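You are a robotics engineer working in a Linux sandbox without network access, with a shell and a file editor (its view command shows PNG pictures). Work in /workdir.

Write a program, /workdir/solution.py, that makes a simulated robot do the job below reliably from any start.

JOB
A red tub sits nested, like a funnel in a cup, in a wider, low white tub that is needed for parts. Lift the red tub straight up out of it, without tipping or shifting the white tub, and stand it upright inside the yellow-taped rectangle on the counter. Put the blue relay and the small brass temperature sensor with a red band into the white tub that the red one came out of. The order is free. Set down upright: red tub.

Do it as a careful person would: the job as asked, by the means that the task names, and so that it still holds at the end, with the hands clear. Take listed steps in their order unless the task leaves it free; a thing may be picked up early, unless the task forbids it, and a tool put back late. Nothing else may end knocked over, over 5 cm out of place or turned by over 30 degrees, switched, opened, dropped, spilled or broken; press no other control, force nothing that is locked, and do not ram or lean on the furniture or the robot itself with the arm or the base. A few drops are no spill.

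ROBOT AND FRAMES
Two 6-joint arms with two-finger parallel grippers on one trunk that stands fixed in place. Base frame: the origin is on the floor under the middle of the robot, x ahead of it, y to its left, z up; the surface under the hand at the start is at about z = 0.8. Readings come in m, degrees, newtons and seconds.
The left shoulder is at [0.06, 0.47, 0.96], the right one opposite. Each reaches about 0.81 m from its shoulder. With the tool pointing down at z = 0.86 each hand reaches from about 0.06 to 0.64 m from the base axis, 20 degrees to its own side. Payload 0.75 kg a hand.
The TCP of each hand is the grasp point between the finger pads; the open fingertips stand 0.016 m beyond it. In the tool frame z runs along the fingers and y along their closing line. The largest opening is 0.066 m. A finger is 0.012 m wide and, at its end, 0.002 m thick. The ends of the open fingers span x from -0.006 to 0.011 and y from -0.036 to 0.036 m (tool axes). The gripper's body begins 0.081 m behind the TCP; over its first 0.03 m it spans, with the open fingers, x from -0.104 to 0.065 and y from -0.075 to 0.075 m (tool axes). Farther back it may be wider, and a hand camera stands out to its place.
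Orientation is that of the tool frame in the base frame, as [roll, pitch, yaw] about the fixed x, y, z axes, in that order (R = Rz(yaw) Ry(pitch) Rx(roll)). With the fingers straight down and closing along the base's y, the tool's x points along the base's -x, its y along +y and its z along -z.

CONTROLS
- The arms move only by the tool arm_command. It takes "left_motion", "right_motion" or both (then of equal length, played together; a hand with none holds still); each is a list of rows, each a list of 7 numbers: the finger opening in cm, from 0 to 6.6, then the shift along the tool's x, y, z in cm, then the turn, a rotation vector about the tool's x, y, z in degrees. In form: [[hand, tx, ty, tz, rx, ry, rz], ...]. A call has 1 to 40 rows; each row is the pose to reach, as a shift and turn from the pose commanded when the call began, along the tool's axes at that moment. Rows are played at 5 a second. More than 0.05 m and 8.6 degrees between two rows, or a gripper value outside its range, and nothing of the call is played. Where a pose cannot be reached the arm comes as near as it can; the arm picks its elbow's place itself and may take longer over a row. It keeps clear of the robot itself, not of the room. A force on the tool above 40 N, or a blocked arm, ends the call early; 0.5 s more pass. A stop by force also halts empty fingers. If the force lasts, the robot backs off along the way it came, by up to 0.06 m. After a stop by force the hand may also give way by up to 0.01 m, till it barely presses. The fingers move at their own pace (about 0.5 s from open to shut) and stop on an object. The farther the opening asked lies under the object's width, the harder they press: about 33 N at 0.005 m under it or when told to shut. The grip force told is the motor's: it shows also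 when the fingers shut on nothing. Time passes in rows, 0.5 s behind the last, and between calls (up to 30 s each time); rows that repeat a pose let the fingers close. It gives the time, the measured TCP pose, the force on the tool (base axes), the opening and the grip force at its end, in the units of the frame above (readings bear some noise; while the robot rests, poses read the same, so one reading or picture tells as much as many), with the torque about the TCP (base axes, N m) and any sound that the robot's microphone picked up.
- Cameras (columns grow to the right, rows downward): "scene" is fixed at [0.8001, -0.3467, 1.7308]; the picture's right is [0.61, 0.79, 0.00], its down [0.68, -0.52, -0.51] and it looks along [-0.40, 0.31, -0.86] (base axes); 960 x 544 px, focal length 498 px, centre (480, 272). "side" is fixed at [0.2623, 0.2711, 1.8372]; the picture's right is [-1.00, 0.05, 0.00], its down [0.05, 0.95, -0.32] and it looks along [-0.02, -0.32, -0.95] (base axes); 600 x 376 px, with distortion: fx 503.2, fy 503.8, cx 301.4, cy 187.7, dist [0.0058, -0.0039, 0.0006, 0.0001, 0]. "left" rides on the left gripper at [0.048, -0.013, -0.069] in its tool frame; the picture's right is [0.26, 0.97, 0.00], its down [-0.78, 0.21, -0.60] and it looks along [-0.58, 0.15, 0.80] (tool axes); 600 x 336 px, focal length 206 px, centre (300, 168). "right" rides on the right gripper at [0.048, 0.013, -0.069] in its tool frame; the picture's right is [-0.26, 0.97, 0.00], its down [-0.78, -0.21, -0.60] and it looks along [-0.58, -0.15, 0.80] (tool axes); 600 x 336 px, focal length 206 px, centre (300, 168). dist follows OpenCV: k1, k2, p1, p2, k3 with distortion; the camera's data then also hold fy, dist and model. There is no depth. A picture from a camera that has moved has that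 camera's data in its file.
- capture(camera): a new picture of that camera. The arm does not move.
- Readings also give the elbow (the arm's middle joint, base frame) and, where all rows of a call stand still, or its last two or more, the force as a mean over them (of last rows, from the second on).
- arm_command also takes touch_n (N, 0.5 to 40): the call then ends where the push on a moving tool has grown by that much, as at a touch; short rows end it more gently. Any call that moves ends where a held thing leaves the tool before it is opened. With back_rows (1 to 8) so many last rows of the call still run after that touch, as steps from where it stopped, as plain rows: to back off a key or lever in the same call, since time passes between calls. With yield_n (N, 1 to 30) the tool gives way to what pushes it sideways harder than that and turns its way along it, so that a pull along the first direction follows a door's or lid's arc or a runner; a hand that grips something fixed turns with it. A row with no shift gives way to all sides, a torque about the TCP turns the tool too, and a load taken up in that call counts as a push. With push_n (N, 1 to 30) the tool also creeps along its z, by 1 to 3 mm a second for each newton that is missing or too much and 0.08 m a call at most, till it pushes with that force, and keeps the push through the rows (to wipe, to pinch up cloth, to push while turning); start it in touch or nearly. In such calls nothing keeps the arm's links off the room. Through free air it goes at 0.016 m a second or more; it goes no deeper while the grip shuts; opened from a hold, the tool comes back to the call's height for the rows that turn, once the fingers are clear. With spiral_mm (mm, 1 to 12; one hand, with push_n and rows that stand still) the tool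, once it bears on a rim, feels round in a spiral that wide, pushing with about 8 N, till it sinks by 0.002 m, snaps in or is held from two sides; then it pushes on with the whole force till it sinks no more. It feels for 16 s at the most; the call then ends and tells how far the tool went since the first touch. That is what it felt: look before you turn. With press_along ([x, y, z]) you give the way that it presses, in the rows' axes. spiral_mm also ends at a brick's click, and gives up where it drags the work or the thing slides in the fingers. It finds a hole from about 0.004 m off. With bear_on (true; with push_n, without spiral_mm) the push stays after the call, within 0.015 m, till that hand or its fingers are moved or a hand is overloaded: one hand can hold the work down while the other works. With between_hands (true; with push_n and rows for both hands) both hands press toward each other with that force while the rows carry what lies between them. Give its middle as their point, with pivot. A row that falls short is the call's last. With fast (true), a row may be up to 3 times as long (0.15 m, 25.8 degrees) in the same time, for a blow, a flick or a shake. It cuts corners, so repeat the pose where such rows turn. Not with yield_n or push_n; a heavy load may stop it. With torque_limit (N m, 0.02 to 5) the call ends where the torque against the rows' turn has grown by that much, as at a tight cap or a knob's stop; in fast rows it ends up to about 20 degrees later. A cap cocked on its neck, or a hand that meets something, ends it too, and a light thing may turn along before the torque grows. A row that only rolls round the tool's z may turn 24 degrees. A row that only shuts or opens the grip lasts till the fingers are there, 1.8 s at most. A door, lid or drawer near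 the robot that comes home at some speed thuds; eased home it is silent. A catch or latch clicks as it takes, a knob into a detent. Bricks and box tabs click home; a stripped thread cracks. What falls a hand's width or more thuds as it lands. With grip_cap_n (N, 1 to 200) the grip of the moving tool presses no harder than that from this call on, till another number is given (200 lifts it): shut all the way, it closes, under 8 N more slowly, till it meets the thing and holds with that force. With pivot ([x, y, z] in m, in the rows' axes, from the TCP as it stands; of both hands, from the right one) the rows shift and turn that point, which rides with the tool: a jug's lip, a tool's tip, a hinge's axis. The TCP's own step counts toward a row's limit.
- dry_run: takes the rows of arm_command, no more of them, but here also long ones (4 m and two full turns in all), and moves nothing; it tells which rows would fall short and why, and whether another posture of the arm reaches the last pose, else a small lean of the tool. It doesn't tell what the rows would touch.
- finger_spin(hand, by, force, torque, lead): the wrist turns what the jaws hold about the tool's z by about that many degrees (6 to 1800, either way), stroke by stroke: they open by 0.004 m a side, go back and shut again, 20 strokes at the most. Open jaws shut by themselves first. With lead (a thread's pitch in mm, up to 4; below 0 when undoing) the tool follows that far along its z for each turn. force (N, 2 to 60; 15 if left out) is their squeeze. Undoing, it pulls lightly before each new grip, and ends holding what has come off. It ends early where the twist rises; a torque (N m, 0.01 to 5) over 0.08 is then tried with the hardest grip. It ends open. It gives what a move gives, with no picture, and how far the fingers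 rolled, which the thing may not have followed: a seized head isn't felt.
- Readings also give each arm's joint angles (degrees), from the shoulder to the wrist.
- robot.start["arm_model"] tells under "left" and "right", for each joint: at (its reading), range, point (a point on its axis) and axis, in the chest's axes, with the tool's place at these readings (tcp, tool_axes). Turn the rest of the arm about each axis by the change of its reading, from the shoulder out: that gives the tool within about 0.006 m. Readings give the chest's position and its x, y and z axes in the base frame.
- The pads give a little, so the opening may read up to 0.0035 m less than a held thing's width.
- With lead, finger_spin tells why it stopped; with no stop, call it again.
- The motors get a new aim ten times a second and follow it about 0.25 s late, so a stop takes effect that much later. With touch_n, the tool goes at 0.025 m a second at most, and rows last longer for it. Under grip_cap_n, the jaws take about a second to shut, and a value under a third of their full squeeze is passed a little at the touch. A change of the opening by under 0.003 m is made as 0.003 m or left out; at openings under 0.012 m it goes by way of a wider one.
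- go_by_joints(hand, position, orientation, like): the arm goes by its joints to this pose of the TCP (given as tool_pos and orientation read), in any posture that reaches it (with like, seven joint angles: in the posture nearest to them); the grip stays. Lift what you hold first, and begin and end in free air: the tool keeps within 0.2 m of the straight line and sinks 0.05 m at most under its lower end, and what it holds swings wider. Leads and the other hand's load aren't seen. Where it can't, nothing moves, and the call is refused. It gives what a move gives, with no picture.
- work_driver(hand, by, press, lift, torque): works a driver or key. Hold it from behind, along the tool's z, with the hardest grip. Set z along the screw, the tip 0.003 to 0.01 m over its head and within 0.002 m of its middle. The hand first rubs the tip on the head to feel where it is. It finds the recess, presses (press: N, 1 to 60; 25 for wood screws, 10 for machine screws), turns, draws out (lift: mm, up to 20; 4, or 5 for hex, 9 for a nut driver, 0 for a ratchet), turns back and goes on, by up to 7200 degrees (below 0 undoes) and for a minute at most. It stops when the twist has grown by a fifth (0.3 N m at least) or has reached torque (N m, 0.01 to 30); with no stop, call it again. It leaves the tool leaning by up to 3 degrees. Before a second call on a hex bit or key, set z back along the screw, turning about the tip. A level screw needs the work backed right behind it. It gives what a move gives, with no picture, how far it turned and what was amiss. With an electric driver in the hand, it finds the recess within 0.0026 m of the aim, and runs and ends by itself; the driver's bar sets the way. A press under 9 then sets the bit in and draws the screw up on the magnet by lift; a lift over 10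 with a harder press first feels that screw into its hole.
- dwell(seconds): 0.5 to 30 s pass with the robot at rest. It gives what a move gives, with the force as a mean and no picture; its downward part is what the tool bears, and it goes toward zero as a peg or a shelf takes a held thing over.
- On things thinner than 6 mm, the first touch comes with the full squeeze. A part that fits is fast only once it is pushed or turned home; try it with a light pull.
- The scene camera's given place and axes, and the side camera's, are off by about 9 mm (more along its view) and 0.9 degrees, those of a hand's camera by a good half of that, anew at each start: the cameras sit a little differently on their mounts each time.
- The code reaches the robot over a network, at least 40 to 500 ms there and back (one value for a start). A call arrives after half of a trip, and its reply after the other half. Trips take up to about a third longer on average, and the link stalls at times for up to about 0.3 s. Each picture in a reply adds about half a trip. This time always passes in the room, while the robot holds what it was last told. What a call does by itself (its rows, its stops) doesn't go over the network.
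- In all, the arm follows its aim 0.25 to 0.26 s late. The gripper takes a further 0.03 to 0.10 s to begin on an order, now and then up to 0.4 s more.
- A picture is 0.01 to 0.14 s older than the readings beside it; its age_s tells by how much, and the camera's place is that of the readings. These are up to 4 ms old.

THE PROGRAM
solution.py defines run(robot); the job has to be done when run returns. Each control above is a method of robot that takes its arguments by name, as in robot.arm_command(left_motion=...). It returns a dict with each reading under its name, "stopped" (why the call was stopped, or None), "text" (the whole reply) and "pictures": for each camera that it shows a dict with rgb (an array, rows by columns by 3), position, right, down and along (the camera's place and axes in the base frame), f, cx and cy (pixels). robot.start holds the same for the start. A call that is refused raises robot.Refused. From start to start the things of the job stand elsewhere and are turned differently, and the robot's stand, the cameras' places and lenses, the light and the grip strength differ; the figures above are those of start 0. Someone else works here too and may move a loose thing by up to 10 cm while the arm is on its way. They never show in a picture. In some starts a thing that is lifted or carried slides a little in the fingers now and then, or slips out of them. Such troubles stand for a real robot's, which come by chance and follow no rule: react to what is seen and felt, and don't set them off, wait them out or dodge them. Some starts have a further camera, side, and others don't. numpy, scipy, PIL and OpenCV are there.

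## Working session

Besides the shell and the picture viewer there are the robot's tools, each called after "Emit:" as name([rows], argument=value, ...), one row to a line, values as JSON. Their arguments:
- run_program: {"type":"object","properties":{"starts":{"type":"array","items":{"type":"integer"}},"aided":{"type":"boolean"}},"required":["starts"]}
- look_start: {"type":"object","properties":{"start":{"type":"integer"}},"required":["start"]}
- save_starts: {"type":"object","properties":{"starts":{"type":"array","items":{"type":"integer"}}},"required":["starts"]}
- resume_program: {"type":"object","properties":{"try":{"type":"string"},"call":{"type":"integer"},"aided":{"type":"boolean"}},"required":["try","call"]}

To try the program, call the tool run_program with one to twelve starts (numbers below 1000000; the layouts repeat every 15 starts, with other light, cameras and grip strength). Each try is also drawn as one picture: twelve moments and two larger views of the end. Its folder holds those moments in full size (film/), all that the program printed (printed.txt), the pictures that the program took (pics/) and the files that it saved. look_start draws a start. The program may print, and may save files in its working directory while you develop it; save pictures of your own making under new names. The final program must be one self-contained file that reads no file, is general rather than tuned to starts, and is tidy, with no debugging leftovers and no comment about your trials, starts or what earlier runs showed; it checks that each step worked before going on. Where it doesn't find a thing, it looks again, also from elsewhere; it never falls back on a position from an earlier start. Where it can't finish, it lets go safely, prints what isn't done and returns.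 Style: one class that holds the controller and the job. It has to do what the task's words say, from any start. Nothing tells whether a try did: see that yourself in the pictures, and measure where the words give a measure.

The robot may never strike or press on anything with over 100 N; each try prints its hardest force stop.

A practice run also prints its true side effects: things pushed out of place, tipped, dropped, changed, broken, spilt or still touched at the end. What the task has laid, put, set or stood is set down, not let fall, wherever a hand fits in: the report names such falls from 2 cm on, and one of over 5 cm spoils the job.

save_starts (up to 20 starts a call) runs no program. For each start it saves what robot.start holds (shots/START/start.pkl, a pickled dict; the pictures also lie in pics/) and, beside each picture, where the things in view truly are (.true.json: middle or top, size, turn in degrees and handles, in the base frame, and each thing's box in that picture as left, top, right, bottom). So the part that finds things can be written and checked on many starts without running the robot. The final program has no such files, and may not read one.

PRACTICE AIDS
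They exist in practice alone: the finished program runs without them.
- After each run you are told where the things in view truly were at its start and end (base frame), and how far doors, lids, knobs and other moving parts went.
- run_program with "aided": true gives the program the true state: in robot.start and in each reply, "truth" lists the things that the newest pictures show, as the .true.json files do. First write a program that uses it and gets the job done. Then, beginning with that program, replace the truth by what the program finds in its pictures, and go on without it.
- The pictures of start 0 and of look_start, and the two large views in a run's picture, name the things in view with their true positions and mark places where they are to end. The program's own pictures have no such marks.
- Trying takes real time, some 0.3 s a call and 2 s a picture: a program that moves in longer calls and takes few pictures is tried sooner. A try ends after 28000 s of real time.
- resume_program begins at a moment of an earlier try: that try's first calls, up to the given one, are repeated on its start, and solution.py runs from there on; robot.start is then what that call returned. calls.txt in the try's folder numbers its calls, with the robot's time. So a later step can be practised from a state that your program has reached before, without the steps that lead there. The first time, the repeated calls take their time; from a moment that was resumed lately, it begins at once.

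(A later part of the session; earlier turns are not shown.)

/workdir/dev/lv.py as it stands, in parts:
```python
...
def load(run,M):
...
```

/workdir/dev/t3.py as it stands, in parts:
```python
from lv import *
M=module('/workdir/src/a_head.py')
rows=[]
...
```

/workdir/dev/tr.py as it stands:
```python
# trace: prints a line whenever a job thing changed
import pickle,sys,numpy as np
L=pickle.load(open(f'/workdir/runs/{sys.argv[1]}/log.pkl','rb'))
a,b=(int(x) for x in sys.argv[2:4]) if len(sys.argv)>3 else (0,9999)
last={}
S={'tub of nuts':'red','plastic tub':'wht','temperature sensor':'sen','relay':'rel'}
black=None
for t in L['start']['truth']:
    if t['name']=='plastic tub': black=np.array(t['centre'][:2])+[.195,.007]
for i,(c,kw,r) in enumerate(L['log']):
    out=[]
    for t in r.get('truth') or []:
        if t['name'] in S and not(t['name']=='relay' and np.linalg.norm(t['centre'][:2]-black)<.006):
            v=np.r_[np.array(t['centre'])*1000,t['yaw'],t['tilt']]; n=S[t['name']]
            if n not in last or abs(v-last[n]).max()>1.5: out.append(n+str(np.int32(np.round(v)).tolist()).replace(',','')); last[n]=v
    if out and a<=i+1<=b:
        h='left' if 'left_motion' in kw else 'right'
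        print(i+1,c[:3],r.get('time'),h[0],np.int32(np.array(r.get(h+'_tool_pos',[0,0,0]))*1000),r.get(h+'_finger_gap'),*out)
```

Emit:
run_program(starts=[1,3,5,9,11,13], aided=true)

```text
start 1: the program ran to its end; ended at 422 s after 183 calls; force stops 0; side effects: none; picture: runs/012_start1/film.png
truly, at the start (base frame, m): tub of nuts middle [0.5, -0.1, 0.846], turned -90.0 degrees; packing area top [0.645, -0.26, 0.8], turned -90.0 degrees; relay middle [0.386, -0.099, 0.813], turned 41.0 degrees; plastic tub middle [0.5, -0.1, 0.833], turned -90.0 degrees; temperature sensor middle [0.47, 0.1, 0.809], turned -138.0 degrees; control module M 52 middle [0.635, 0.05, 0.813], turned -84.0 degrees; cable lug middle [0.618, 0.239, 0.807], turned 96.0 degrees; cable lug middle [0.622, 0.228, 0.815], turned 172.0 degrees
truly, at the end (base frame, m): tub of nuts middle [0.623, -0.318, 0.843], turned -118.0 degrees; packing area top [0.645, -0.26, 0.8], turned -90.0 degrees; relay middle [0.5, -0.086, 0.817], turned 39.0 degrees; plastic tub middle [0.501, -0.101, 0.834], turned -90.0 degrees; temperature sensor middle [0.512, -0.114, 0.813], turned 130.0 degrees; right catch middle [0.325, 0.614, 0.83], turned to 110.0 degrees (shut 0.0, open 110.0); open organiser middle [0.41, 0.688, 0.821], turned -90.0 degrees; organiser lid middle [0.552, 0.687, 0.884], turned to 147.0 degrees (shut 0.0, open 140.0); left catch middle [0.326, 0.764, 0.83], turned to 110.0 degrees (shut 0.0, open 110.0); left catch middle [0.627, 0.541, 0.844], turned to 0.0 degrees (shut 0.0, open 110.0); right catch middle [0.648, 0.392, 0.844], turned to 0.0 degrees (shut 0.0, open 110.0); goods-in pad middle [0.645, -0.47, 0.804], turned 180.0 degrees; cable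 lug middle [0.612, 0.26, 0.808], turned -27.0 degrees; cable lug middle [0.625, 0.283, 0.812], turned 69.0 degrees; organiser lid middle [0.712, 0.477, 0.845], turned to -0.0 degrees (shut 0.0, open 140.0); cable lug middle [0.61, 0.254, 0.811], turned -95.0 degrees
truly, parts that move: right catch turns from 0 (shut) to 110 (open) degrees: 110 at the start, 110 to 110 on the way, 110 at the end; organiser lid turns from 0 (shut) to 140 (open) degrees: 147 at the start, 147 to 147 on the way, 147 at the end; left catch turns from 0 (shut) to 110 (open) degrees: 0 at the start, 0 to 110 on the way, 110 at the end; right catch turns from 0 (shut) to 110 (open) degrees: 0 at the start, 0 to 0 on the way, 0 at the end; organiser lid turns from 0 (shut) to 140 (open) degrees: -0 at the start, -0 to -0 on the way, -0 at the end; left catch turns from 0 (shut) to 110 (open) degrees: 110 at the start, 110 to 110 on the way, 110 at the end; left catch turns from 0 (shut) to 110 (open) degrees: 0 at the start, 0 to 0 on the way, 0 at the end; organiser lid turns from 0 (shut) to 140 (open) degrees: 147 at the start, 147 to 147 on the way, 147 at the end
Done.

start 3: the program ran to its end; ended at 522 s after 227 calls; force stops 0; side effects: none; picture: runs/012_start3/film.png
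truly, at the start (base frame, m): tub of nuts middle [0.5, -0.1, 0.846], turned -90.0 degrees; packing area top [0.645, -0.26, 0.8], turned -90.0 degrees; relay middle [0.398, 0.109, 0.813], turned -96.0 degrees; plastic tub middle [0.5, -0.1, 0.833], turned -90.0 degrees; temperature sensor middle [0.551, 0.033, 0.809], turned 136.0 degrees; control module M 52 middle [0.635, 0.05, 0.813], turned -84.0 degrees
truly, at the end (base frame, m): tub of nuts middle [0.626, -0.262, 0.843], turned -109.0 degrees; packing area top [0.645, -0.26, 0.8], turned -90.0 degrees; relay middle [0.506, -0.084, 0.817], turned 11.0 degrees; plastic tub middle [0.501, -0.1, 0.834], turned -91.0 degrees; temperature sensor middle [0.517, -0.119, 0.813], turned 138.0 degrees; right catch middle [0.324, 0.614, 0.83], turned to 110.0 degrees (shut 0.0, open 110.0); open organiser middle [0.41, 0.688, 0.821], turned -90.0 degrees; organiser lid middle [0.552, 0.687, 0.884], turned to 147.0 degrees (shut 0.0, open 140.0); left catch middle [0.627, 0.541, 0.844], turned to 0.0 degrees (shut 0.0, open 110.0); right catch middle [0.648, 0.392, 0.844], turned to 0.0 degrees (shut 0.0, open 110.0); goods-in pad middle [0.645, -0.47, 0.804], turned 180.0 degrees; cable lug middle [0.611, 0.26, 0.808], turned -27.0 degrees; cable lug middle [0.625, 0.283, 0.812], turned 69.0 degrees; cable lug middle [0.61, 0.254, 0.811], turned -95.0 degrees; cable lug middle [0.636, 0.267, 0.807], turned -44.0 degrees; organiser lid middle [0.712, 0.477, 0.845], turned to -0.0 degrees (shut 0.0, open 140.0)
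truly, parts that move: right catch turns from 0 (shut) to 110 (open) degrees: 110 at the start, 110 to 110 on the way, 110 at the end; organiser lid turns from 0 (shut) to 140 (open) degrees: 147 at the start, 147 to 147 on the way, 147 at the end; left catch turns from 0 (shut) to 110 (open) degrees: 0 at the start, 0 to 0 on the way, 0 at the end; right catch turns from 0 (shut) to 110 (open) degrees: 0 at the start, 0 to 0 on the way, 0 at the end; organiser lid turns from 0 (shut) to 140 (open) degrees: -0 at the start, -0 to -0 on the way, -0 at the end; organiser lid turns from 0 (shut) to 140 (open) degrees: 147 at the start, 147 to 147 on the way, 147 at the end; mailer tab turns from 0 (shut) to 150 (open) degrees: 0 at the start, 0 to 0 on the way, 0 at the end; mailer tuck flap turns from -17 (shut) to 90 (open) degrees: 0.5 at the start, 0.5 to 0.5 on the way, 0.5 at the end
Setback: the blue relay slipped out of the left hand.
Done.

start 5: the program ran to its end; ended at 389 s after 171 calls; force stops 0; side effects: none; picture: runs/012_start5/film.png
truly, at the start (base frame, m): tub of nuts middle [0.4, -0.1, 0.846], turned -90.0 degrees; packing area top [0.545, -0.26, 0.8], turned -90.0 degrees; relay middle [0.317, -0.074, 0.813], turned 144.0 degrees; plastic tub middle [0.4, -0.1, 0.833], turned -90.0 degrees; temperature sensor middle [0.397, 0.166, 0.809], turned 99.0 degrees; control module M 52 middle [0.535, 0.05, 0.813], turned -84.0 degrees; cable lug middle [0.522, 0.229, 0.815], turned 172.0 degrees; cable lug middle [0.518, 0.239, 0.807], turned 96.0 degrees; cable lug middle [0.51, 0.254, 0.811], turned -95.0 degrees; cable lug middle [0.511, 0.26, 0.808], turned -27.0 degrees; cable lug middle [0.529, 0.236, 0.807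], turned 95.0 degrees; cable lug middle [0.539, 0.229, 0.811], turned 127.0 degrees; cable lug middle [0.516, 0.252, 0.804], turned -139.0 degrees; cable lug middle [0.525, 0.283, 0.812], turned 69.0 degrees; cable lug middle [0.536, 0.267, 0.807], turned -44.0 degrees; cable lug middle [0.565, 0.243, 0.81], turned 58.0 degrees
truly, at the end (base frame, m): tub of nuts middle [0.544, -0.26, 0.843], turned -109.0 degrees; packing area top [0.545, -0.26, 0.8], turned -90.0 degrees; relay middle [0.389, -0.098, 0.817], turned -47.0 degrees; plastic tub middle [0.399, -0.099, 0.834], turned -91.0 degrees; temperature sensor middle [0.414, -0.109, 0.813], turned -46.0 degrees; right catch middle [0.224, 0.614, 0.83], turned to 110.0 degrees (shut 0.0, open 110.0); left catch middle [0.527, 0.541, 0.844], turned to 0.0 degrees (shut 0.0, open 110.0); organiser lid middle [0.452, 0.687, 0.884], turned to 147.0 degrees (shut 0.0, open 140.0); right catch middle [0.548, 0.392, 0.844], turned to 0.0 degrees (shut 0.0, open 110.0); open organiser middle [0.31, 0.688, 0.821], turned -90.0 degrees; goods-in pad middle [0.545, -0.47, 0.804], turned 180.0 degrees; organiser lid middle [0.612, 0.477, 0.845], turned to -0.0 degrees (shut 0.0, open 140.0); spare organiser middle [0.613, 0.477, 0.821], turned -82.0 degrees; cable lug middle [0.525, 0.283, 0.812], turned 69.0 degrees; cable lug middle [0.511, 0.26, 0.808], turned -27.0 degrees; cable lug middle [0.51, 0.254, 0.811], turned -95.0 degrees
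truly, parts that move: organiser lid turns from 0 (shut) to 140 (open) degrees: 147 at the start, 147 to 147 on the way, 147 at the end; left catch turns from 0 (shut) to 110 (open) degrees: 0 at the start, 0 to 0 on the way, 0 at the end; right catch turns from 0 (shut) to 110 (open) degrees: 0 at the start, 0 to 110 on the way, 110 at the end; organiser lid turns from 0 (shut) to 140 (open) degrees: -0 at the start, -0 to -0 on the way, -0 at the end; right catch turns from 0 (shut) to 110 (open) degrees: 110 at the start, 110 to 110 on the way, 110 at the end; right catch turns from 0 (shut) to 110 (open) degrees: 0 at the start, 0 to 0 on the way, 0 at the end; mailer tab turns from 0 (shut) to 150 (open) degrees: 0 at the start, 0 to 0 on the way, 0 at the end; mailer tuck flap turns from -17 (shut) to 90 (open) degrees: 0.5 at the start, 0.5 to 0.5 on the way, 0.5 at the end
Done.

start 9: the program ran to its end; ended at 694 s after 244 calls; force stops 0; side effects: none; picture: runs/012_start9/film.png
truly, at the start (base frame, m): tub of nuts middle [0.45, -0.1, 0.846], turned -90.0 degrees; packing area top [0.595, -0.26, 0.8], turned -90.0 degrees; relay middle [0.342, 0.099, 0.813], turned 7.0 degrees; plastic tub middle [0.45, -0.1, 0.833], turned -90.0 degrees; temperature sensor middle [0.501, 0.032, 0.809], turned -175.0 degrees; control module M 52 middle [0.585, 0.05, 0.813], turned -84.0 degrees; cable lug middle [0.572, 0.229, 0.815], turned 172.0 degrees; cable lug middle [0.568, 0.239, 0.807], turned 96.0 degrees; cable lug middle [0.56, 0.254, 0.811], turned -95.0 degrees; cable lug middle [0.561, 0.26, 0.808], turned -27.0 degrees; cable lug middle [0.579, 0.236, 0.807], turned 95.0 degrees; cable lug middle [0.566, 0.252, 0.804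], turned -139.0 degrees; cable lug middle [0.589, 0.229, 0.811], turned 127.0 degrees; cable lug middle [0.575, 0.283, 0.812], turned 69.0 degrees; cable lug middle [0.586, 0.267, 0.807], turned -44.0 degrees; cable lug middle [0.615, 0.243, 0.81], turned 58.0 degrees
truly, at the end (base frame, m): tub of nuts middle [0.596, -0.259, 0.843], turned -112.0 degrees; packing area top [0.595, -0.26, 0.8], turned -90.0 degrees; relay middle [0.464, -0.116, 0.817], turned 47.0 degrees; plastic tub middle [0.453, -0.105, 0.834], turned -92.0 degrees; temperature sensor middle [0.44, -0.081, 0.813], turned -61.0 degrees; organiser lid middle [0.502, 0.687, 0.884], turned to 147.0 degrees (shut 0.0, open 140.0); open organiser middle [0.36, 0.688, 0.821], turned -90.0 degrees; left catch middle [0.577, 0.541, 0.844], turned to 0.0 degrees (shut 0.0, open 110.0); right catch middle [0.598, 0.392, 0.844], turned to 0.0 degrees (shut 0.0, open 110.0); goods-in pad middle [0.595, -0.47, 0.804], turned 180.0 degrees; cable lug middle [0.575, 0.283, 0.812], turned 69.0 degrees; cable lug middle [0.561, 0.26, 0.808], turned -27.0 degrees; cable lug middle [0.56, 0.254, 0.811], turned -95.0 degrees; organiser lid middle [0.662, 0.477, 0.845], turned to -0.0 degrees (shut 0.0, open 140.0); cable lug middle [0.586, 0.267, 0.807], turned -44.0 degrees; cable lug middle [0.568, 0.239, 0.807], turned 96.0 degrees
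truly, parts that move: right catch turns from 0 (shut) to 110 (open) degrees: 110 at the start, 110 to 110 on the way, 110 at the end; organiser lid turns from 0 (shut) to 140 (open) degrees: 147 at the start, 147 to 147 on the way, 147 at the end; left catch turns from 0 (shut) to 110 (open) degrees: 0 at the start, 0 to 0 on the way, 0 at the end; right catch turns from 0 (shut) to 110 (open) degrees: 0 at the start, 0 to 0 on the way, 0 at the end; left catch turns from 0 (shut) to 110 (open) degrees: 110 at the start, 110 to 110 on the way, 110 at the end; organiser lid turns from 0 (shut) to 140 (open) degrees: -0 at the start, -0 to -0 on the way, -0 at the end; left catch turns from 0 (shut) to 110 (open) degrees: 0 at the start, 0 to 0 on the way, 0 at the end; mailer tab turns from 0 (shut) to 150 (open) degrees: 0 at the start, 0 to 0 on the way, 0 at the end
Setback: the temperature sensor is no longer where it was.
Setback: the temperature sensor is no longer where it was.
Setback: the temperature sensor is no longer where it was.
Setback: the temperature sensor is no longer where it was.
Setback: the temperature sensor is no longer where it was.
Setback: the temperature sensor is no longer where it was.
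Done.

start 11: the program ran to its end; ended at 289 s after 126 calls; force stops 0; side effects: none; picture: runs/012_start11/film.png
truly, at the start (base frame, m): tub of nuts middle [0.45, -0.15, 0.846], turned -90.0 degrees; packing area top [0.595, -0.31, 0.8], turned -90.0 degrees; relay middle [0.358, -0.108, 0.813], turned 78.0 degrees; plastic tub middle [0.45, -0.15, 0.833], turned -90.0 degrees; temperature sensor middle [0.336, 0.053, 0.809], turned -160.0 degrees; control module M 52 middle [0.585, 0.0, 0.813], turned -84.0 degrees; cable lug middle [0.572, 0.179, 0.815], turned 172.0 degrees; cable lug middle [0.568, 0.189, 0.807], turned 96.0 degrees; cable lug middle [0.56, 0.204, 0.811], turned -95.0 degrees; cable lug middle [0.561, 0.21, 0.808], turned -27.0 degrees; relay middle [0.645, -0.143, 0.813], turned -70.0 degrees; cable lug middle [0.579, 0.186, 0.807], turned 95.0 degrees; cable lug middle [0.589, 0.179, 0.811], turned 127.0 degrees; cable lug middle [0.575, 0.233, 0.812], turned 69.0 degrees; cable lug middle [0.586, 0.217, 0.807], turned -44.0 degrees; cable lug middle [0.615, 0.193, 0.81], turned 58.0 degrees
truly, at the end (base frame, m): tub of nuts middle [0.596, -0.309, 0.843], turned -112.0 degrees; packing area top [0.595, -0.31, 0.8], turned -90.0 degrees; relay middle [0.436, -0.139, 0.817], turned 37.0 degrees; plastic tub middle [0.449, -0.148, 0.834], turned -92.0 degrees; temperature sensor middle [0.455, -0.161, 0.813], turned 128.0 degrees; right catch middle [0.274, 0.564, 0.83], turned to 110.0 degrees (shut 0.0, open 110.0); open organiser middle [0.36, 0.638, 0.821], turned -90.0 degrees; organiser lid middle [0.502, 0.637, 0.884], turned to 147.0 degrees (shut 0.0, open 140.0); left catch middle [0.275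, 0.714, 0.83], turned to 110.0 degrees (shut 0.0, open 110.0); left catch middle [0.577, 0.491, 0.844], turned to 0.0 degrees (shut 0.0, open 110.0); right catch middle [0.598, 0.342, 0.844], turned to 0.0 degrees (shut 0.0, open 110.0); goods-in pad middle [0.595, -0.52, 0.804], turned 180.0 degrees; organiser lid middle [0.662, 0.427, 0.845], turned to -0.0 degrees (shut 0.0, open 140.0); spare organiser middle [0.663, 0.427, 0.821], turned -82.0 degrees; cable lug middle [0.575, 0.233, 0.812], turned 69.0 degrees; cable lug middle [0.561, 0.21, 0.808], turned -27.0 degrees
truly, parts that move: right catch turns from 0 (shut) to 110 (open) degrees: 110 at the start, 110 to 110 on the way, 110 at the end; organiser lid turns from 0 (shut) to 140 (open) degrees: 147 at the start, 147 to 147 on the way, 147 at the end; left catch turns from 0 (shut) to 110 (open) degrees: 110 at the start, 110 to 110 on the way, 110 at the end; left catch turns from 0 (shut) to 110 (open) degrees: 0 at the start, 0 to 0 on the way, 0 at the end; right catch turns from 0 (shut) to 110 (open) degrees: 0 at the start, 0 to 0 on the way, 0 at the end; organiser lid turns from 0 (shut) to 140 (open) degrees: -0 at the start, -0 to -0 on the way, -0 at the end; mailer tab turns from 0 (shut) to 150 (open) degrees: 0 at the start, 0 to 0 on the way, 0 at the end; organiser lid turns from 0 (shut) to 140 (open) degrees: 147 at the start, 147 to 147 on the way, 147 at the end
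Done.

start 13: the program ran to its end; ended at 406 s after 174 calls; force stops 0; side effects: none; picture: runs/012_start13/film.png
truly, at the start (base frame, m): tub of nuts middle [0.45, -0.1, 0.846], turned -90.0 degrees; packing area top [0.595, -0.26, 0.8], turned -90.0 degrees; relay middle [0.293, 0.051, 0.813], turned -65.0 degrees; plastic tub middle [0.45, -0.1, 0.833], turned -90.0 degrees; temperature sensor middle [0.325, 0.102, 0.809], turned -77.0 degrees; control module M 52 middle [0.585, 0.05, 0.813], turned -84.0 degrees; cable lug middle [0.572, 0.229, 0.815], turned 172.0 degrees; cable lug middle [0.568, 0.239, 0.807], turned 96.0 degrees; cable lug middle [0.56, 0.254, 0.811], turned -95.0 degrees; cable lug middle [0.561, 0.26, 0.808], turned -27.0 degrees; cable lug middle [0.579, 0.236, 0.807], turned 95.0 degrees; cable lug middle [0.589, 0.229, 0.811], turned 127.0 degrees; cable lug middle [0.566, 0.252, 0.804], turned -139.0 degrees; cable lug middle [0.575, 0.283, 0.812], turned 69.0 degrees; cable lug middle [0.596, 0.233, 0.804], turned -63.0 degrees
truly, at the end (base frame, m): tub of nuts middle [0.597, -0.259, 0.843], turned -113.0 degrees; packing area top [0.595, -0.26, 0.8], turned -90.0 degrees; relay middle [0.443, -0.092, 0.817], turned 45.0 degrees; plastic tub middle [0.45, -0.099, 0.834], turned -90.0 degrees; temperature sensor middle [0.462, -0.115, 0.813], turned -44.0 degrees; right catch middle [0.274, 0.614, 0.83], turned to 110.0 degrees (shut 0.0, open 110.0); left catch middle [0.577, 0.541, 0.844], turned to 0.0 degrees (shut 0.0, open 110.0); organiser lid middle [0.502, 0.687, 0.884], turned to 147.0 degrees (shut 0.0, open 140.0); open organiser middle [0.36, 0.688, 0.821], turned -90.0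 degrees; right catch middle [0.598, 0.392, 0.844], turned to 0.0 degrees (shut 0.0, open 110.0); goods-in pad middle [0.595, -0.47, 0.804], turned 180.0 degrees; cable lug middle [0.575, 0.283, 0.812], turned 69.0 degrees; cable lug middle [0.561, 0.26, 0.808], turned -27.0 degrees; organiser lid middle [0.662, 0.477, 0.845], turned to -0.0 degrees (shut 0.0, open 140.0); cable lug middle [0.56, 0.254, 0.811], turned -95.0 degrees; left catch middle [0.275, 0.764, 0.83], turned to 110.0 degrees (shut 0.0, open 110.0)
truly, parts that move: right catch turns from 0 (shut) to 110 (open) degrees: 110 at the start, 110 to 110 on the way, 110 at the end; organiser lid turns from 0 (shut) to 140 (open) degrees: 147 at the start, 147 to 147 on the way, 147 at the end; left catch turns from 0 (shut) to 110 (open) degrees: 0 at the start, 0 to 0 on the way, 0 at the end; right catch turns from 0 (shut) to 110 (open) degrees: 0 at the start, 0 to 0 on the way, 0 at the end; left catch turns from 0 (shut) to 110 (open) degrees: 110 at the start, 110 to 110 on the way, 110 at the end; organiser lid turns from 0 (shut) to 140 (open) degrees: -0 at the start, -0 to -0 on the way, -0 at the end; mailer tab turns from 0 (shut) to 150 (open) degrees: 0 at the start, 0 to 0 on the way, 0 at the end; mailer tuck flap turns from -17 (shut) to 90 (open) degrees: 0.5 at the start, 0.5 to 0.5 on the way, 0.5 at the end
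Done.
```

```bash
cd /workdir && cat > dev/an.py <<'E'
# summary of aided runs: per grip the slide in the hand, the fall at release; the white tub's worst shift
import pickle,sys,glob,os,numpy as np
from scipy.spatial.transform import Rotation
S={'tub of nuts':'red','plastic tub':'wht','temperature sensor':'sen','relay':'rel'}
for d in sorted(glob.glob(f'/workdir/runs/{sys.argv[1]}*'),key=lambda d:int(d.split('start')[-1])):
    L=pickle.load(open(d+'/log.pkl','rb')); T={}; black=None
    for t in L['start']['truth']:
        if t['name']=='plastic tub': black=np.array(t['centre'][:2])+[.195,.007]
    held={}; out=[]; w0=None; wmax=0; wt=0; wy=0; op={'left':6.6,'right':6.6}; prev={}; others={}; omax=(0,'')
    for i,(c,kw,r) in enumerate([(None,{},L['start'])]+L['log']):
        prev=dict(T)
        for t in r.get('truth') or []:
            if t['name'] in S and not(t['name']=='relay' and np.linalg.norm(t['centre'][:2]-black)<.006):
                T[S[t['name']]]=np.r_[np.array(t['centre'])*1000,t['yaw'],t['tilt']]
        if 'wht' in T:
            if w0 is None: w0=T['wht']
            wmax=max(wmax,np.linalg.norm((T['wht']-w0)[:3])); wt=max(wt,T['wht'][4]); wy=max(wy,abs(T['wht'][3]-w0[3]))
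        for n in T:
            if n in prev and n not in [x['n'] for x in held.values()] and np.linalg.norm((T[n]-prev[n])[:2])>25: out.append(f'JUMP:{n}@{i}:{np.linalg.norm((T[n]-prev[n])[:2]):.0f}')
        for h in op:
            if h+'_motion' not in kw: continue
            o=kw[h+'_motion'][-1][0]; p=np.array(r[h+'_tool_pos'])*1000; R=Rotation.from_euler('xyz',r[h+'_orientation'],degrees=True).as_matrix()
            if o==0 and op[h]>0:
                n=min((n for n in T if n!='wht'),key=lambda n:np.linalg.norm(T[n][:3]-p)); held[h]=dict(n=n,i=i,rel=(T[n][:3]-p)@R,s=0,t0=T[n][4],t=0)
            elif h in held:
                x=held[h]; n=x['n']
                if o>0: out.append(f"{n}/{h[0]}@{x['i']} slide {x['s']:.0f} tilt {x['t']:.0f} fall {prev[n][2]-T[n][2]:.0f} z{T[n][2]:.0f}"); del held[h]
                elif r[h+'_finger_gap']<0.001: out.append(f"{n}/{h[0]}@{x['i']} SLIP@{i} from {prev[n][:3].astype(int)} to {T[n].astype(int)}"); del held[h]
                else: x['s']=max(x['s'],np.linalg.norm((T[n][:3]-p)@R-x['rel'])); x['t']=max(x['t'],abs(T[n][4]-x['t0']))
            op[h]=o
    print(os.path.basename(d),f'white {wmax:.0f}mm tilt {wt:.0f} yaw {wy:.0f} |',' | '.join(out))
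E
python dev/an.py 012; grep 'SAG' runs/012_start5/dev.txt | cut -c1-170;  grep 'SIGHT.*sensor\|FAIL' runs/012_start9/dev.txt | cut -c1-190 | head -12
```

```text
012_start1 white 2mm tilt 0 yaw 0 | red/r@29 slide 3 tilt 2 fall 0 z843 | sen/l@84 slide 2 tilt 1 fall 3 z810 | sen/r@114 slide 8 tilt 14 fall 9 z813 | rel/r@150 slide 5 tilt 12 fall 5 z817
012_start3 white 1mm tilt 0 yaw 1 | red/r@29 slide 2 tilt 4 fall 1 z843 | sen/l@81 slide 2 tilt 3 fall 1 z809 | sen/r@110 slide 4 tilt 12 fall 11 z813 | rel/l@144 SLIP@145 from [399 110 813] to [ 391  110  813 -101    0] | rel/l@163 slide 1 tilt 4 fall 0 z813 | rel/r@196 slide 5 tilt 10 fall 20 z817
012_start5 white 4mm tilt 0 yaw 1 | red/r@28 slide 8 tilt 3 fall 0 z843 | sen/l@74 slide 2 tilt 1 fall 2 z809 | sen/r@102 slide 22 tilt 12 fall 10 z813 | rel/r@138 slide 23 tilt 14 fall 5 z817
012_start9 white 9mm tilt 0 yaw 2 | red/r@31 slide 2 tilt 3 fall 0 z843 | sen/l@82 slide 2 tilt 1 fall 0 z809 | JUMP:sen@105:83 | rel/r@171 slide 3 tilt 40 fall 5 z817 | sen/r@206 slide 5 tilt 20 fall 15 z813
012_start11 white 2mm tilt 0 yaw 2 | red/r@28 slide 3 tilt 2 fall 0 z843 | sen/r@64 slide 3 tilt 2 fall 7 z813 | rel/r@95 slide 1 tilt 6 fall 2 z817
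012_start13 white 1mm tilt 0 yaw 0 | red/r@28 slide 3 tilt 4 fall 0 z843 | sen/l@76 slide 4 tilt 6 fall 1 z809 | sen/r@103 slide 5 tilt 13 fall 7 z813 | rel/r@139 slide 6 tilt 2 fall 2 z817
[30 76s] SAG 0.004 [ 0.4083 -0.1336  0.8876] {'centre': [0.399, -0.103, 0.857], 'yaw': -89.0, 'tilt': 3, 'foot_top_z': [0.813, 0.902]}
[32 79s] SAG 0.003 [ 0.4089 -0.133   0.9174] {'centre': [0.399, -0.103, 0.887], 'yaw': -86.0, 'tilt': 3, 'foot_top_z': [0.843, 0.932]}
[34 81s] SAG 0.004 [ 0.4086 -0.1317  0.9441] {'centre': [0.399, -0.101, 0.913], 'yaw': -86.0, 'tilt': 2, 'foot_top_z': [0.869, 0.958]}
[36 83s] SAG 0.004 [ 0.4083 -0.1319  0.9619] {'centre': [0.399, -0.102, 0.931], 'yaw': -86.0, 'tilt': 2, 'foot_top_z': [0.886, 0.975]}
[38 87s] SAG 0.004 [ 0.5424 -0.3029  0.9612] {'centre': [0.543, -0.262, 0.929], 'yaw': -111.0, 'tilt': 2, 'foot_top_z': [0.884, 0.973]}
[4 9s] SIGHT scene temperature sensor True [0.89 0.15] [0.4952 0.0505 0.8    3.2456] {'centre': [0.501, 0.032, 0.809], 'yaw': -175.0, 'tilt': 0, 'foot_top_z': [0.8, 0.818]}
[4 9s] SIGHT side temperature sensor True [0.88 0.22] [0.4948 0.0492 0.8    3.1935] {'centre': [0.501, 0.032, 0.809], 'yaw': -175.0, 'tilt': 0, 'foot_top_z': [0.8, 0.818]}
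[19 71s] SIGHT right temperature sensor True [0.77 0.05] [0.4933 0.0507 0.8    3.3163] {'centre': [0.501, 0.032, 0.809], 'yaw': -175.0, 'tilt': 0, 'foot_top_z': [0.8, 0.818]}
[55 144s] SIGHT right temperature sensor False [] None {'centre': [0.501, 0.032, 0.809], 'yaw': -175.0, 'tilt': 0, 'foot_top_z': [0.8, 0.818]}
[57 149s] SIGHT right temperature sensor True [0.88] [0.4948 0.0496 0.8    3.2677] {'centre': [0.501, 0.032, 0.809], 'yaw': -175.0, 'tilt': 0, 'foot_top_z': [0.8, 0.818]}
[72 194s] SIGHT left temperature sensor True [0.93] [0.4964 0.049  0.8    3.2334] {'centre': [0.501, 0.032, 0.809], 'yaw': -175.0, 'tilt': 0, 'foot_top_z': [0.8, 0.818]}
[76 211s] SIGHT left temperature sensor True [0.92] [0.4929 0.0504 0.8    3.2232] {'centre': [0.501, 0.032, 0.809], 'yaw': -175.0, 'tilt': 0, 'foot_top_z': [0.8, 0.818]}
[101 275s] SIGHT right temperature sensor True [0.9] [0.3793 0.0069 0.8    3.2185] {'centre': [0.385, -0.01, 0.809], 'yaw': -175.0, 'tilt': 0, 'foot_top_z': [0.8, 0.818]}
[103 282s] SIGHT right temperature sensor True [0.92] [0.3792 0.0069 0.8    3.2413] {'centre': [0.385, -0.01, 0.809], 'yaw': -175.0, 'tilt': 0, 'foot_top_z': [0.8, 0.818]}
[106 294s] SIGHT right temperature sensor True [0.86] [0.4618 0.004  0.8    3.2501] {'centre': [0.468, -0.013, 0.809], 'yaw': -175.0, 'tilt': 0, 'foot_top_z': [0.8, 0.818]}
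[110 306s] SIGHT right temperature sensor False [] None {'centre': [0.468, -0.013, 0.809], 'yaw': -175.0, 'tilt': 0, 'foot_top_z': [0.8, 0.818]}
[110 306s] FAIL the temperature sensor is no longer where it was
```

```bash
cd /workdir && cat > dev/vs.py <<'E'
# sheet of views by call number: run n n n ...
import pickle,sys,cv2,numpy as np
ims=[]
for a in sys.argv[1:]:
    if 'start' in a: L=pickle.load(open(f'/workdir/runs/{a}/log.pkl','rb')); run=a; continue
    v=[v for v in L['views'] if v['n']>=int(a)][0]
    im=cv2.resize(np.ascontiguousarray(v['rgb'][...,::-1]),(600,336)); cv2.putText(im,f"{run} {v['n']} {v['name']}",(4,330),0,0.5,(0,255,0),1); ims.append(im)
while len(ims)%3: ims.append(np.zeros_like(ims[0]))
cv2.imwrite('/workdir/pics/sheet.png',np.vstack([np.hstack(ims[i:i+3]) for i in range(0,len(ims),3)]))
E
python dev/vs.py 012_start9 55 106 110 012_start3 143 205 208;  python dev/tr.py 012_start9 100 244; echo; python dev/tr.py 012_start3 140 150;python dev/tr.py 012_start3 196 212; echo;  python dev/tr.py 012_start5 28 50;  python dev/tr.py 012_start5 100 160
```

```text
105 arm 294.1 r [383  -2 857] 0.0367 sen[468 -13 809 -175 0]
171 arm 514.1 r [344  89 831] 0.0268 rel[344 101 813 7 0]
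172 arm 516.8 r [344  79 865] 0.0268 rel[345 90 846 7 0]
173 arm 520.5 r [342  76 922] 0.0268 rel[344 88 904 7 1]
174 arm 525.6 r [ 460 -113  926] 0.0268 rel[464 -115 907 45 40]
176 arm 528.3 r [ 463 -112  917] 0.0268 rel[468 -114 898 45 40]
177 arm 530.0 r [ 462 -113  914] 0.0268 rel[467 -115 895 45 40]
178 arm 532.9 r [ 461 -114  859] 0.0268 rel[466 -116 841 45 40] wht[456 -104 834 -90 0]
180 arm 536.3 r [ 461 -113  857] 0.0268 rel[466 -115 839 45 40]
181 arm 538.3 r [ 461 -113  852] 0.0268 rel[466 -115 834 45 40]
182 arm 540.1 r [ 461 -113  848] 0.0268 rel[466 -115 829 44 40]
183 arm 541.8 r [ 462 -113  845] 0.0268 rel[466 -114 827 45 40]
184 arm 543.7 r [ 462 -113  841] 0.0268 rel[466 -115 822 45 40]
186 arm 547.4 r [ 462 -113  841] 0.031 rel[466 -115 817 51 0]
207 arm 610.4 r [463 -18 850] 0.0196 sen[466 -19 837 -175 1]
208 arm 616.5 r [464 -18 926] 0.0196 sen[468 -18 913 -176 4]
209 arm 625.6 r [443 -86 929] 0.0196 sen[444 -83 916 -51 19]
210 arm 628.1 r [442 -90 929] 0.0196 sen[442 -87 915 -46 20]
212 arm 630.9 r [443 -88 919] 0.0196 sen[443 -85 905 -46 20]
214 arm 634.2 r [442 -88 916] 0.0196 sen[442 -85 903 -46 20]
215 arm 637.0 r [442 -87 861] 0.0196 sen[441 -84 849 -45 20]
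216 arm 638.6 r [442 -88 858] 0.0196 sen[442 -84 845 -45 20]
217 arm 640.5 r [443 -87 853] 0.0196 sen[442 -84 840 -46 20]
218 arm 642.1 r [443 -88 850] 0.0196 sen[442 -85 836 -46 20]
219 arm 643.9 r [443 -89 844] 0.0196 sen[442 -86 831 -46 20]
220 arm 645.5 r [443 -89 841] 0.0196 sen[442 -85 828 -46 20]
222 arm 648.9 r [443 -88 841] 0.0247 rel[464 -116 817 47 0] wht[453 -105 834 -92 0] sen[440 -81 813 -61 0]

145 arm 331.4 l [394 110 861] 0.0 rel[391 110 813 -101 0]
197 arm 463.0 r [377  -1 861] 0.027 rel[382 -4 844 -58 0]
198 arm 467.4 r [378   0 926] 0.027 rel[385 -2 908 -58 1]
199 arm 473.9 r [507 -92 927] 0.027 rel[510 -90 908 12 9]
201 arm 475.8 r [507 -93 911] 0.027 rel[509 -91 893 12 9]
203 arm 478.6 r [505 -93 914] 0.027 rel[508 -91 896 12 9]
204 arm 481.3 r [507 -91 860] 0.027 rel[510 -90 842 12 9]
205 arm 482.6 r [506 -92 855] 0.027 rel[509 -91 837 12 9]
207 arm 485.8 r [507 -88 855] 0.027 rel[510 -86 837 12 10] sen[517 -110 814 161 14]
209 arm 487.5 r [506 -89 846] 0.0311 rel[506 -84 817 11 0] sen[517 -119 813 138 0]

28 arm 74.7 r [ 434 -126  876] 0.004 wht[398 -97 833 -89 0]
29 arm 76.5 r [ 431 -128  888] 0.0037 red[399 -103 857 -89 3] wht[398 -99 834 -90 0]
31 arm 78.9 r [ 432 -127  918] 0.0037 red[399 -103 887 -86 3]
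33 arm 81.3 r [ 432 -126  945] 0.0034 red[399 -102 913 -86 2]
35 arm 83.3 r [ 431 -126  962] 0.0034 red[399 -102 931 -86 2]
37 arm 87.3 r [ 563 -293  962] 0.0034 red[543 -262 929 -111 2]
39 arm 90.5 r [ 562 -292  882] 0.0034 red[543 -261 849 -111 2]
41 arm 93.0 r [ 562 -292  877] 0.0034 red[543 -261 845 -110 2]
42 arm 94.2 r [ 562 -291  876] 0.0034 red[544 -260 843 -110 2]
43 arm 95.6 r [ 563 -292  874] 0.0036 red[544 -260 843 -110 0]
103 arm 242.3 r [347 -12 851] 0.0195 sen[338 -5 842 99 1]
104 arm 246.7 r [346 -11 925] 0.0195 sen[337 -5 916 99 1]
105 arm 255.3 r [ 413 -112  927] 0.0195 sen[408 -106 915 -37 11]
106 arm 257.1 r [ 414 -116  927] 0.0195 sen[410 -111 916 -41 11]
108 arm 258.8 r [ 415 -115  920] 0.0195 sen[410 -109 908 -41 12]
109 arm 260.0 r [ 413 -113  918] 0.0195 sen[408 -108 906 -41 11]
111 arm 262.4 r [ 415 -115  919] 0.0195 sen[410 -110 907 -42 12]
112 arm 265.3 r [ 413 -115  856] 0.0195 sen[408 -110 844 -41 12]
113 arm 266.5 r [ 414 -115  850] 0.0195 sen[409 -109 838 -41 12]
114 arm 267.7 r [ 414 -115  845] 0.0195 sen[409 -109 833 -41 12]
115 arm 268.9 r [ 413 -114  840] 0.0195 sen[408 -109 828 -41 12]
116 arm 270.2 r [ 415 -113  839] 0.0195 sen[410 -108 827 -41 12]
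117 arm 271.6 r [ 416 -114  835] 0.0195 sen[411 -108 823 -41 11]
119 arm 273.4 r [ 416 -114  835] 0.0244 wht[400 -100 834 -91 0] sen[414 -109 813 -45 0]
139 arm 327.0 r [313 -85 860] 0.0279 rel[306 -79 845 143 1]
140 arm 332.9 r [311 -85 925] 0.0279 rel[304 -78 909 143 1]
141 arm 341.5 r [ 381 -101  922] 0.0278 rel[375 -91 905 -9 15]
142 arm 345.6 r [ 395 -106  923] 0.0278 rel[389 -98 906 -43 9]
144 arm 347.2 r [ 395 -108  916] 0.0278 rel[389 -99 899 -43 9]
146 arm 350.9 r [ 396 -109  861] 0.0273 rel[390 -99 843 -43 9]
147 arm 352.1 r [ 394 -108  856] 0.0273 rel[388 -99 838 -43 9]
148 arm 353.5 r [ 393 -109  850] 0.0273 rel[387 -100 831 -43 9]
149 arm 354.8 r [ 394 -109  847] 0.0273 rel[388 -99 829 -43 9]
150 arm 356.0 r [ 394 -109  845] 0.0273 rel[388 -99 827 -43 9]
151 arm 357.4 r [ 395 -108  840] 0.0273 rel[389 -99 822 -43 9]
153 arm 359.0 r [ 394 -109  839] 0.0323 rel[389 -98 817 -47 0]
```

View /workdir/pics/sheet.png

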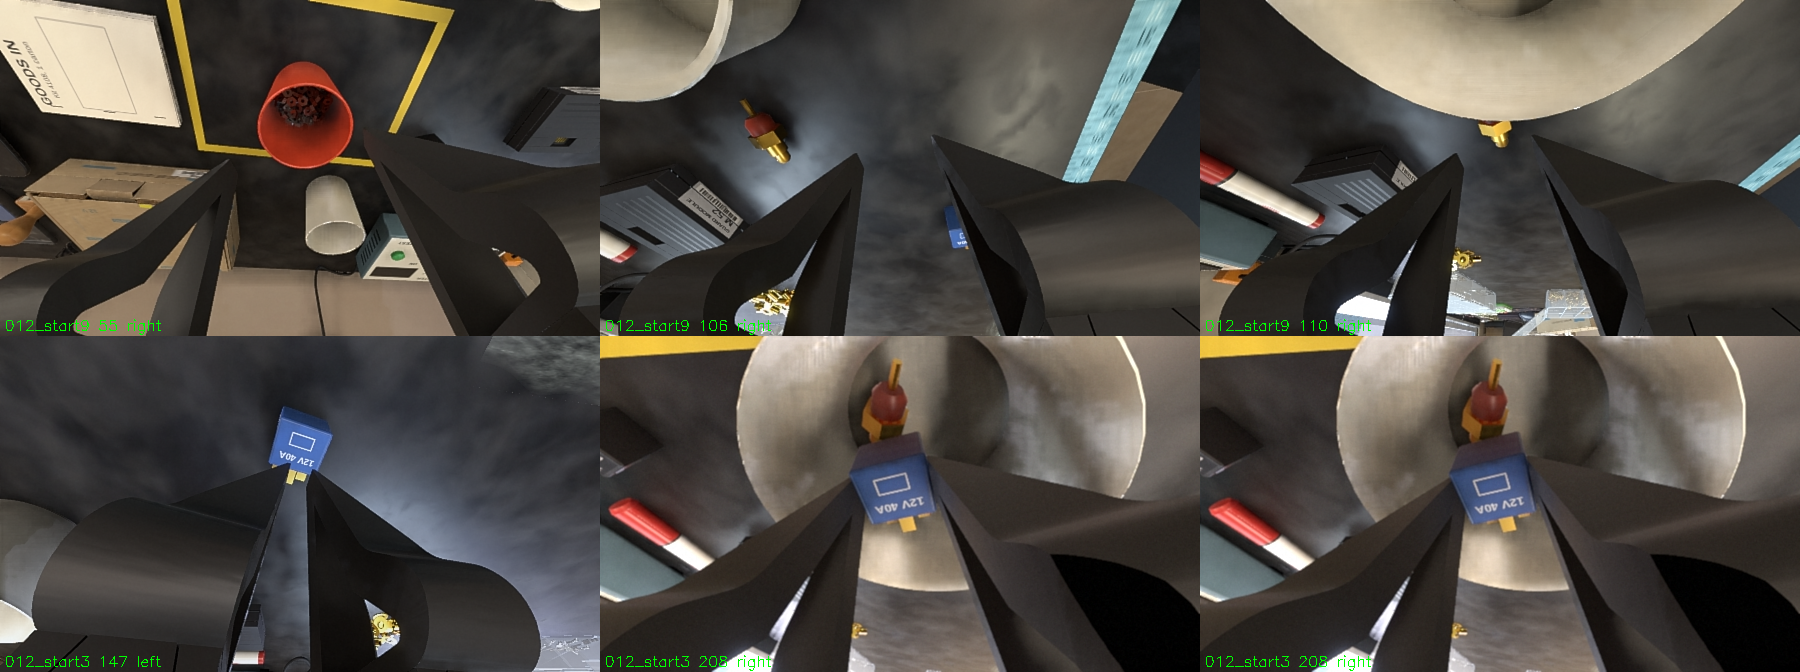

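```bash
cd /workdir && cat > dev/ed.py <<'E'
A,B,C='/workdir/src/a_head.py','/workdir/src/b_see.py','/workdir/src/c_job.py'
def sub(path,old,new,cnt=1):
    s=open(path).read(); assert s.count(old)==cnt,(path,old,s.count(old)); open(path,'w').write(s.replace(old,new))
def between(path,a,b,new):
    s=open(path).read(); i=s.index(a); j=s.index(b,i) if b else len(s); open(path,'w').write(s[:i]+new+s[j:])
E
grep -n 'SETDOWN\|SIGHT right [tw]' runs/012_start3/dev.txt | tail -14 | cut -c1-200; grep '^\[20[3-9]' runs/012_start3/dev.txt | cut -c1-150; cat dev/t5.py | head -40
```

```text
206:[184 428s] SIGHT right temperature sensor True [0.8] [ 0.5048 -0.0922  0.804   2.8334] {'centre': [0.516, -0.112, 0.813], 'yaw': 161.0, 'tilt': 0, 'foot_top_z': [0.804, 0.822]}
210:[186 436s] SIGHT right temperature sensor True [0.88 0.02] [ 0.5037 -0.0903  0.804   2.8501] {'centre': [0.516, -0.112, 0.813], 'yaw': 161.0, 'tilt': 0, 'foot_top_z': [0.804, 0.822]}
225:[200 474s] SIGHT right white tub True 0.29 [ 0.4874 -0.082   0.8     0.    ] {'centre': [0.501, -0.1, 0.834], 'yaw': -91.0, 'tilt': 0, 'foot_top_z': [0.8, 0.867]}
229:[203 479s] SETDOWN right [ 0.4947 -0.0786  0.8381] [103.   4.  -8.]
240:[214 499s] SIGHT right white tub True 0.34 [ 0.4877 -0.0823  0.8     0.    ] {'centre': [0.501, -0.1, 0.834], 'yaw': -91.0, 'tilt': 0, 'foot_top_z': [0.8, 0.867]}
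241:[214 499s] SIGHT right temperature sensor True [0.87] [ 0.5061 -0.0996  0.804   2.3817] {'centre': [0.517, -0.119, 0.813], 'yaw': 138.0, 'tilt': 0, 'foot_top_z': [0.804, 0.822]}
245:[216 502s] SIGHT right temperature sensor True [0.83 0.02] [ 0.5064 -0.0991  0.804   2.3579] {'centre': [0.517, -0.119, 0.813], 'yaw': 138.0, 'tilt': 0, 'foot_top_z': [0.804, 0.822]}
248:[218 505s] SIGHT right temperature sensor False [] None {'centre': [0.517, -0.119, 0.813], 'yaw': 138.0, 'tilt': 0, 'foot_top_z': [0.804, 0.822]}
251:[220 508s] SIGHT right white tub True 0.34 [ 0.4876 -0.082   0.8     0.    ] {'centre': [0.501, -0.1, 0.834], 'yaw': -91.0, 'tilt': 0, 'foot_top_z': [0.8, 0.867]}
252:[220 508s] SIGHT right temperature sensor True [0.86 0.01] [ 0.506  -0.0992  0.804   2.3621] {'centre': [0.517, -0.119, 0.813], 'yaw': 138.0, 'tilt': 0, 'foot_top_z': [0.804, 0.822]}
255:[222 511s] SIGHT right temperature sensor True [0.86 0.  ] [ 0.5065 -0.0993  0.804   2.3886] {'centre': [0.517, -0.119, 0.813], 'yaw': 138.0, 'tilt': 0, 'foot_top_z': [0.804, 0.822]}
258:[224 513s] SIGHT right white tub True 0.34 [ 0.4875 -0.0822  0.8     0.    ] {'centre': [0.501, -0.1, 0.834], 'yaw': -91.0, 'tilt': 0, 'foot_top_z': [0.8, 0.867]}
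259:[224 513s] SIGHT right temperature sensor True [0.87 0.01] [ 0.5059 -0.0995  0.804   2.3569] {'centre': [0.517, -0.119, 0.813], 'yaw': 138.0, 'tilt': 0, 'foot_top_z': [0.804, 0.822]}
263:[226 516s] SIGHT right temperature sensor True [0.83 0.01] [ 0.5067 -0.0992  0.804   2.3506] {'centre': [0.517, -0.119, 0.813], 'yaw': 138.0, 'tilt': 0, 'foot_top_z': [0.804, 0.822]}
[203 479s]   move right [ 0.4947 -0.0786  0.915 ] len 4 miss [-0.8 -0.6 -0.7] [-0.2  0.4  0.2] gap 0.027 F [8.4, 6.4, -4.6] True
[203 479s] SETDOWN right [ 0.4947 -0.0786  0.8381] [103.   4.  -8.]
[204 481s]   move right [ 0.4947 -0.0786  0.8581] len 56 miss [1.  0.3 2. ] [ 0.3 -0.4  0.1] gap 0.027 F [5.1, 5.0, 5.7] True
[205 483s]   move right [ 0.4947 -0.0786  0.8541] len 6 miss [ 0.2 -0.4  0.6] [ 0.2 -0.3 -0.1] gap 0.027 F [4.5, 4.2, 4.8] True
[206 484s]   move right [ 0.4947 -0.0786  0.8501] len 5 miss [ 0.3 -0.1  4.1] [-0. -0. -0.] gap 0.027 F [-19.0, -17.4, 4.6] True
[207 486s]   move right [ 0.4947 -0.0786  0.8461] len 8 miss [1.3 3.8 8.4] [ 0.7 -0.8  0.1] gap 0.027 F [6.7, 6.1, 10.7] True
[208 486s] LETGO {'centre': [0.51, -0.086, 0.837], 'yaw': 12.0, 'tilt': 10, 'foot_top_z': [0.82, 0.853]} {'centre': [0.501, -0.1, 0.834], 'yaw': -91.0
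[209 488s] FINGERS right 0.0315 0.0311
from lv import *
import time
from fake import Fake
from geo import things
M=module('/workdir/solution.py')
from t4 import true_place,NAMES,rep
for run in('005_start2','005_start7'):
    j,V,L=load(run,M)
    RV=[v for v in V if v.name=='right']; LV=[v for v in V if v.name=='left'][-8:]
    for name,vs in((M.RED_TUB,RV[6:9]+RV[-3:-2]),(M.WHITE_TUB,RV[-2:]+[v for v in V if v.name in('scene','side')][-2:]),(M.RELAY,LV[:4]),(M.SENSOR,LV[4:])):
        for v in vs:
            v.load=None
            t=sorted([x for x in v.truth if x['name']==NAMES[name]],key=lambda x:x['centre'][0])[0]; tp=true_place(t,name)
            c=j.candidates(v,name,tp,0.15); s=rep(c,tp)
            if name in M.TUBS and c:
                p=j.fit_rim(v,name,max(c,key=lambda x:x[0])[1]); s+=' rim '+str(None if p is None else np.round((p-tp)[:2]*1000,1))
            print(run,v.name,name,s)
lean=lambda R:np.round(np.degrees([np.arctan2(-R[1,0],-R[0,0]),np.arcsin(-R[2,0]),np.arcsin(R[2,1])]))
for n in range(15):
    j=M.TubJob(Fake(n)); T=things(n); j.tape=np.r_[T['packing area']['top'],np.pi/2]
    j.places={k:true_place(T[v],k) for k,v in NAMES.items() if k!=M.WHITE_TUB}; j.note(M.RED_TUB,j.places[M.RED_TUB])
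    t0=time.time(); g=j.plan_pinch(); s=f'{n} tub {j.places[M.RED_TUB][:2]} {lean(g.axes)} {g.cost:.2f}'
    j.places[M.RED_TUB]=j.tape.copy()
    for p in M.PARTS:
        g=j.plan_grasp(p); s+=f' | {g.hand} {lean(g.axes)} {g.opening:.3f} {g.cost:.2f}' if g else ' | NONE'
    print(s,f'{time.time()-t0:.1f}s')
```

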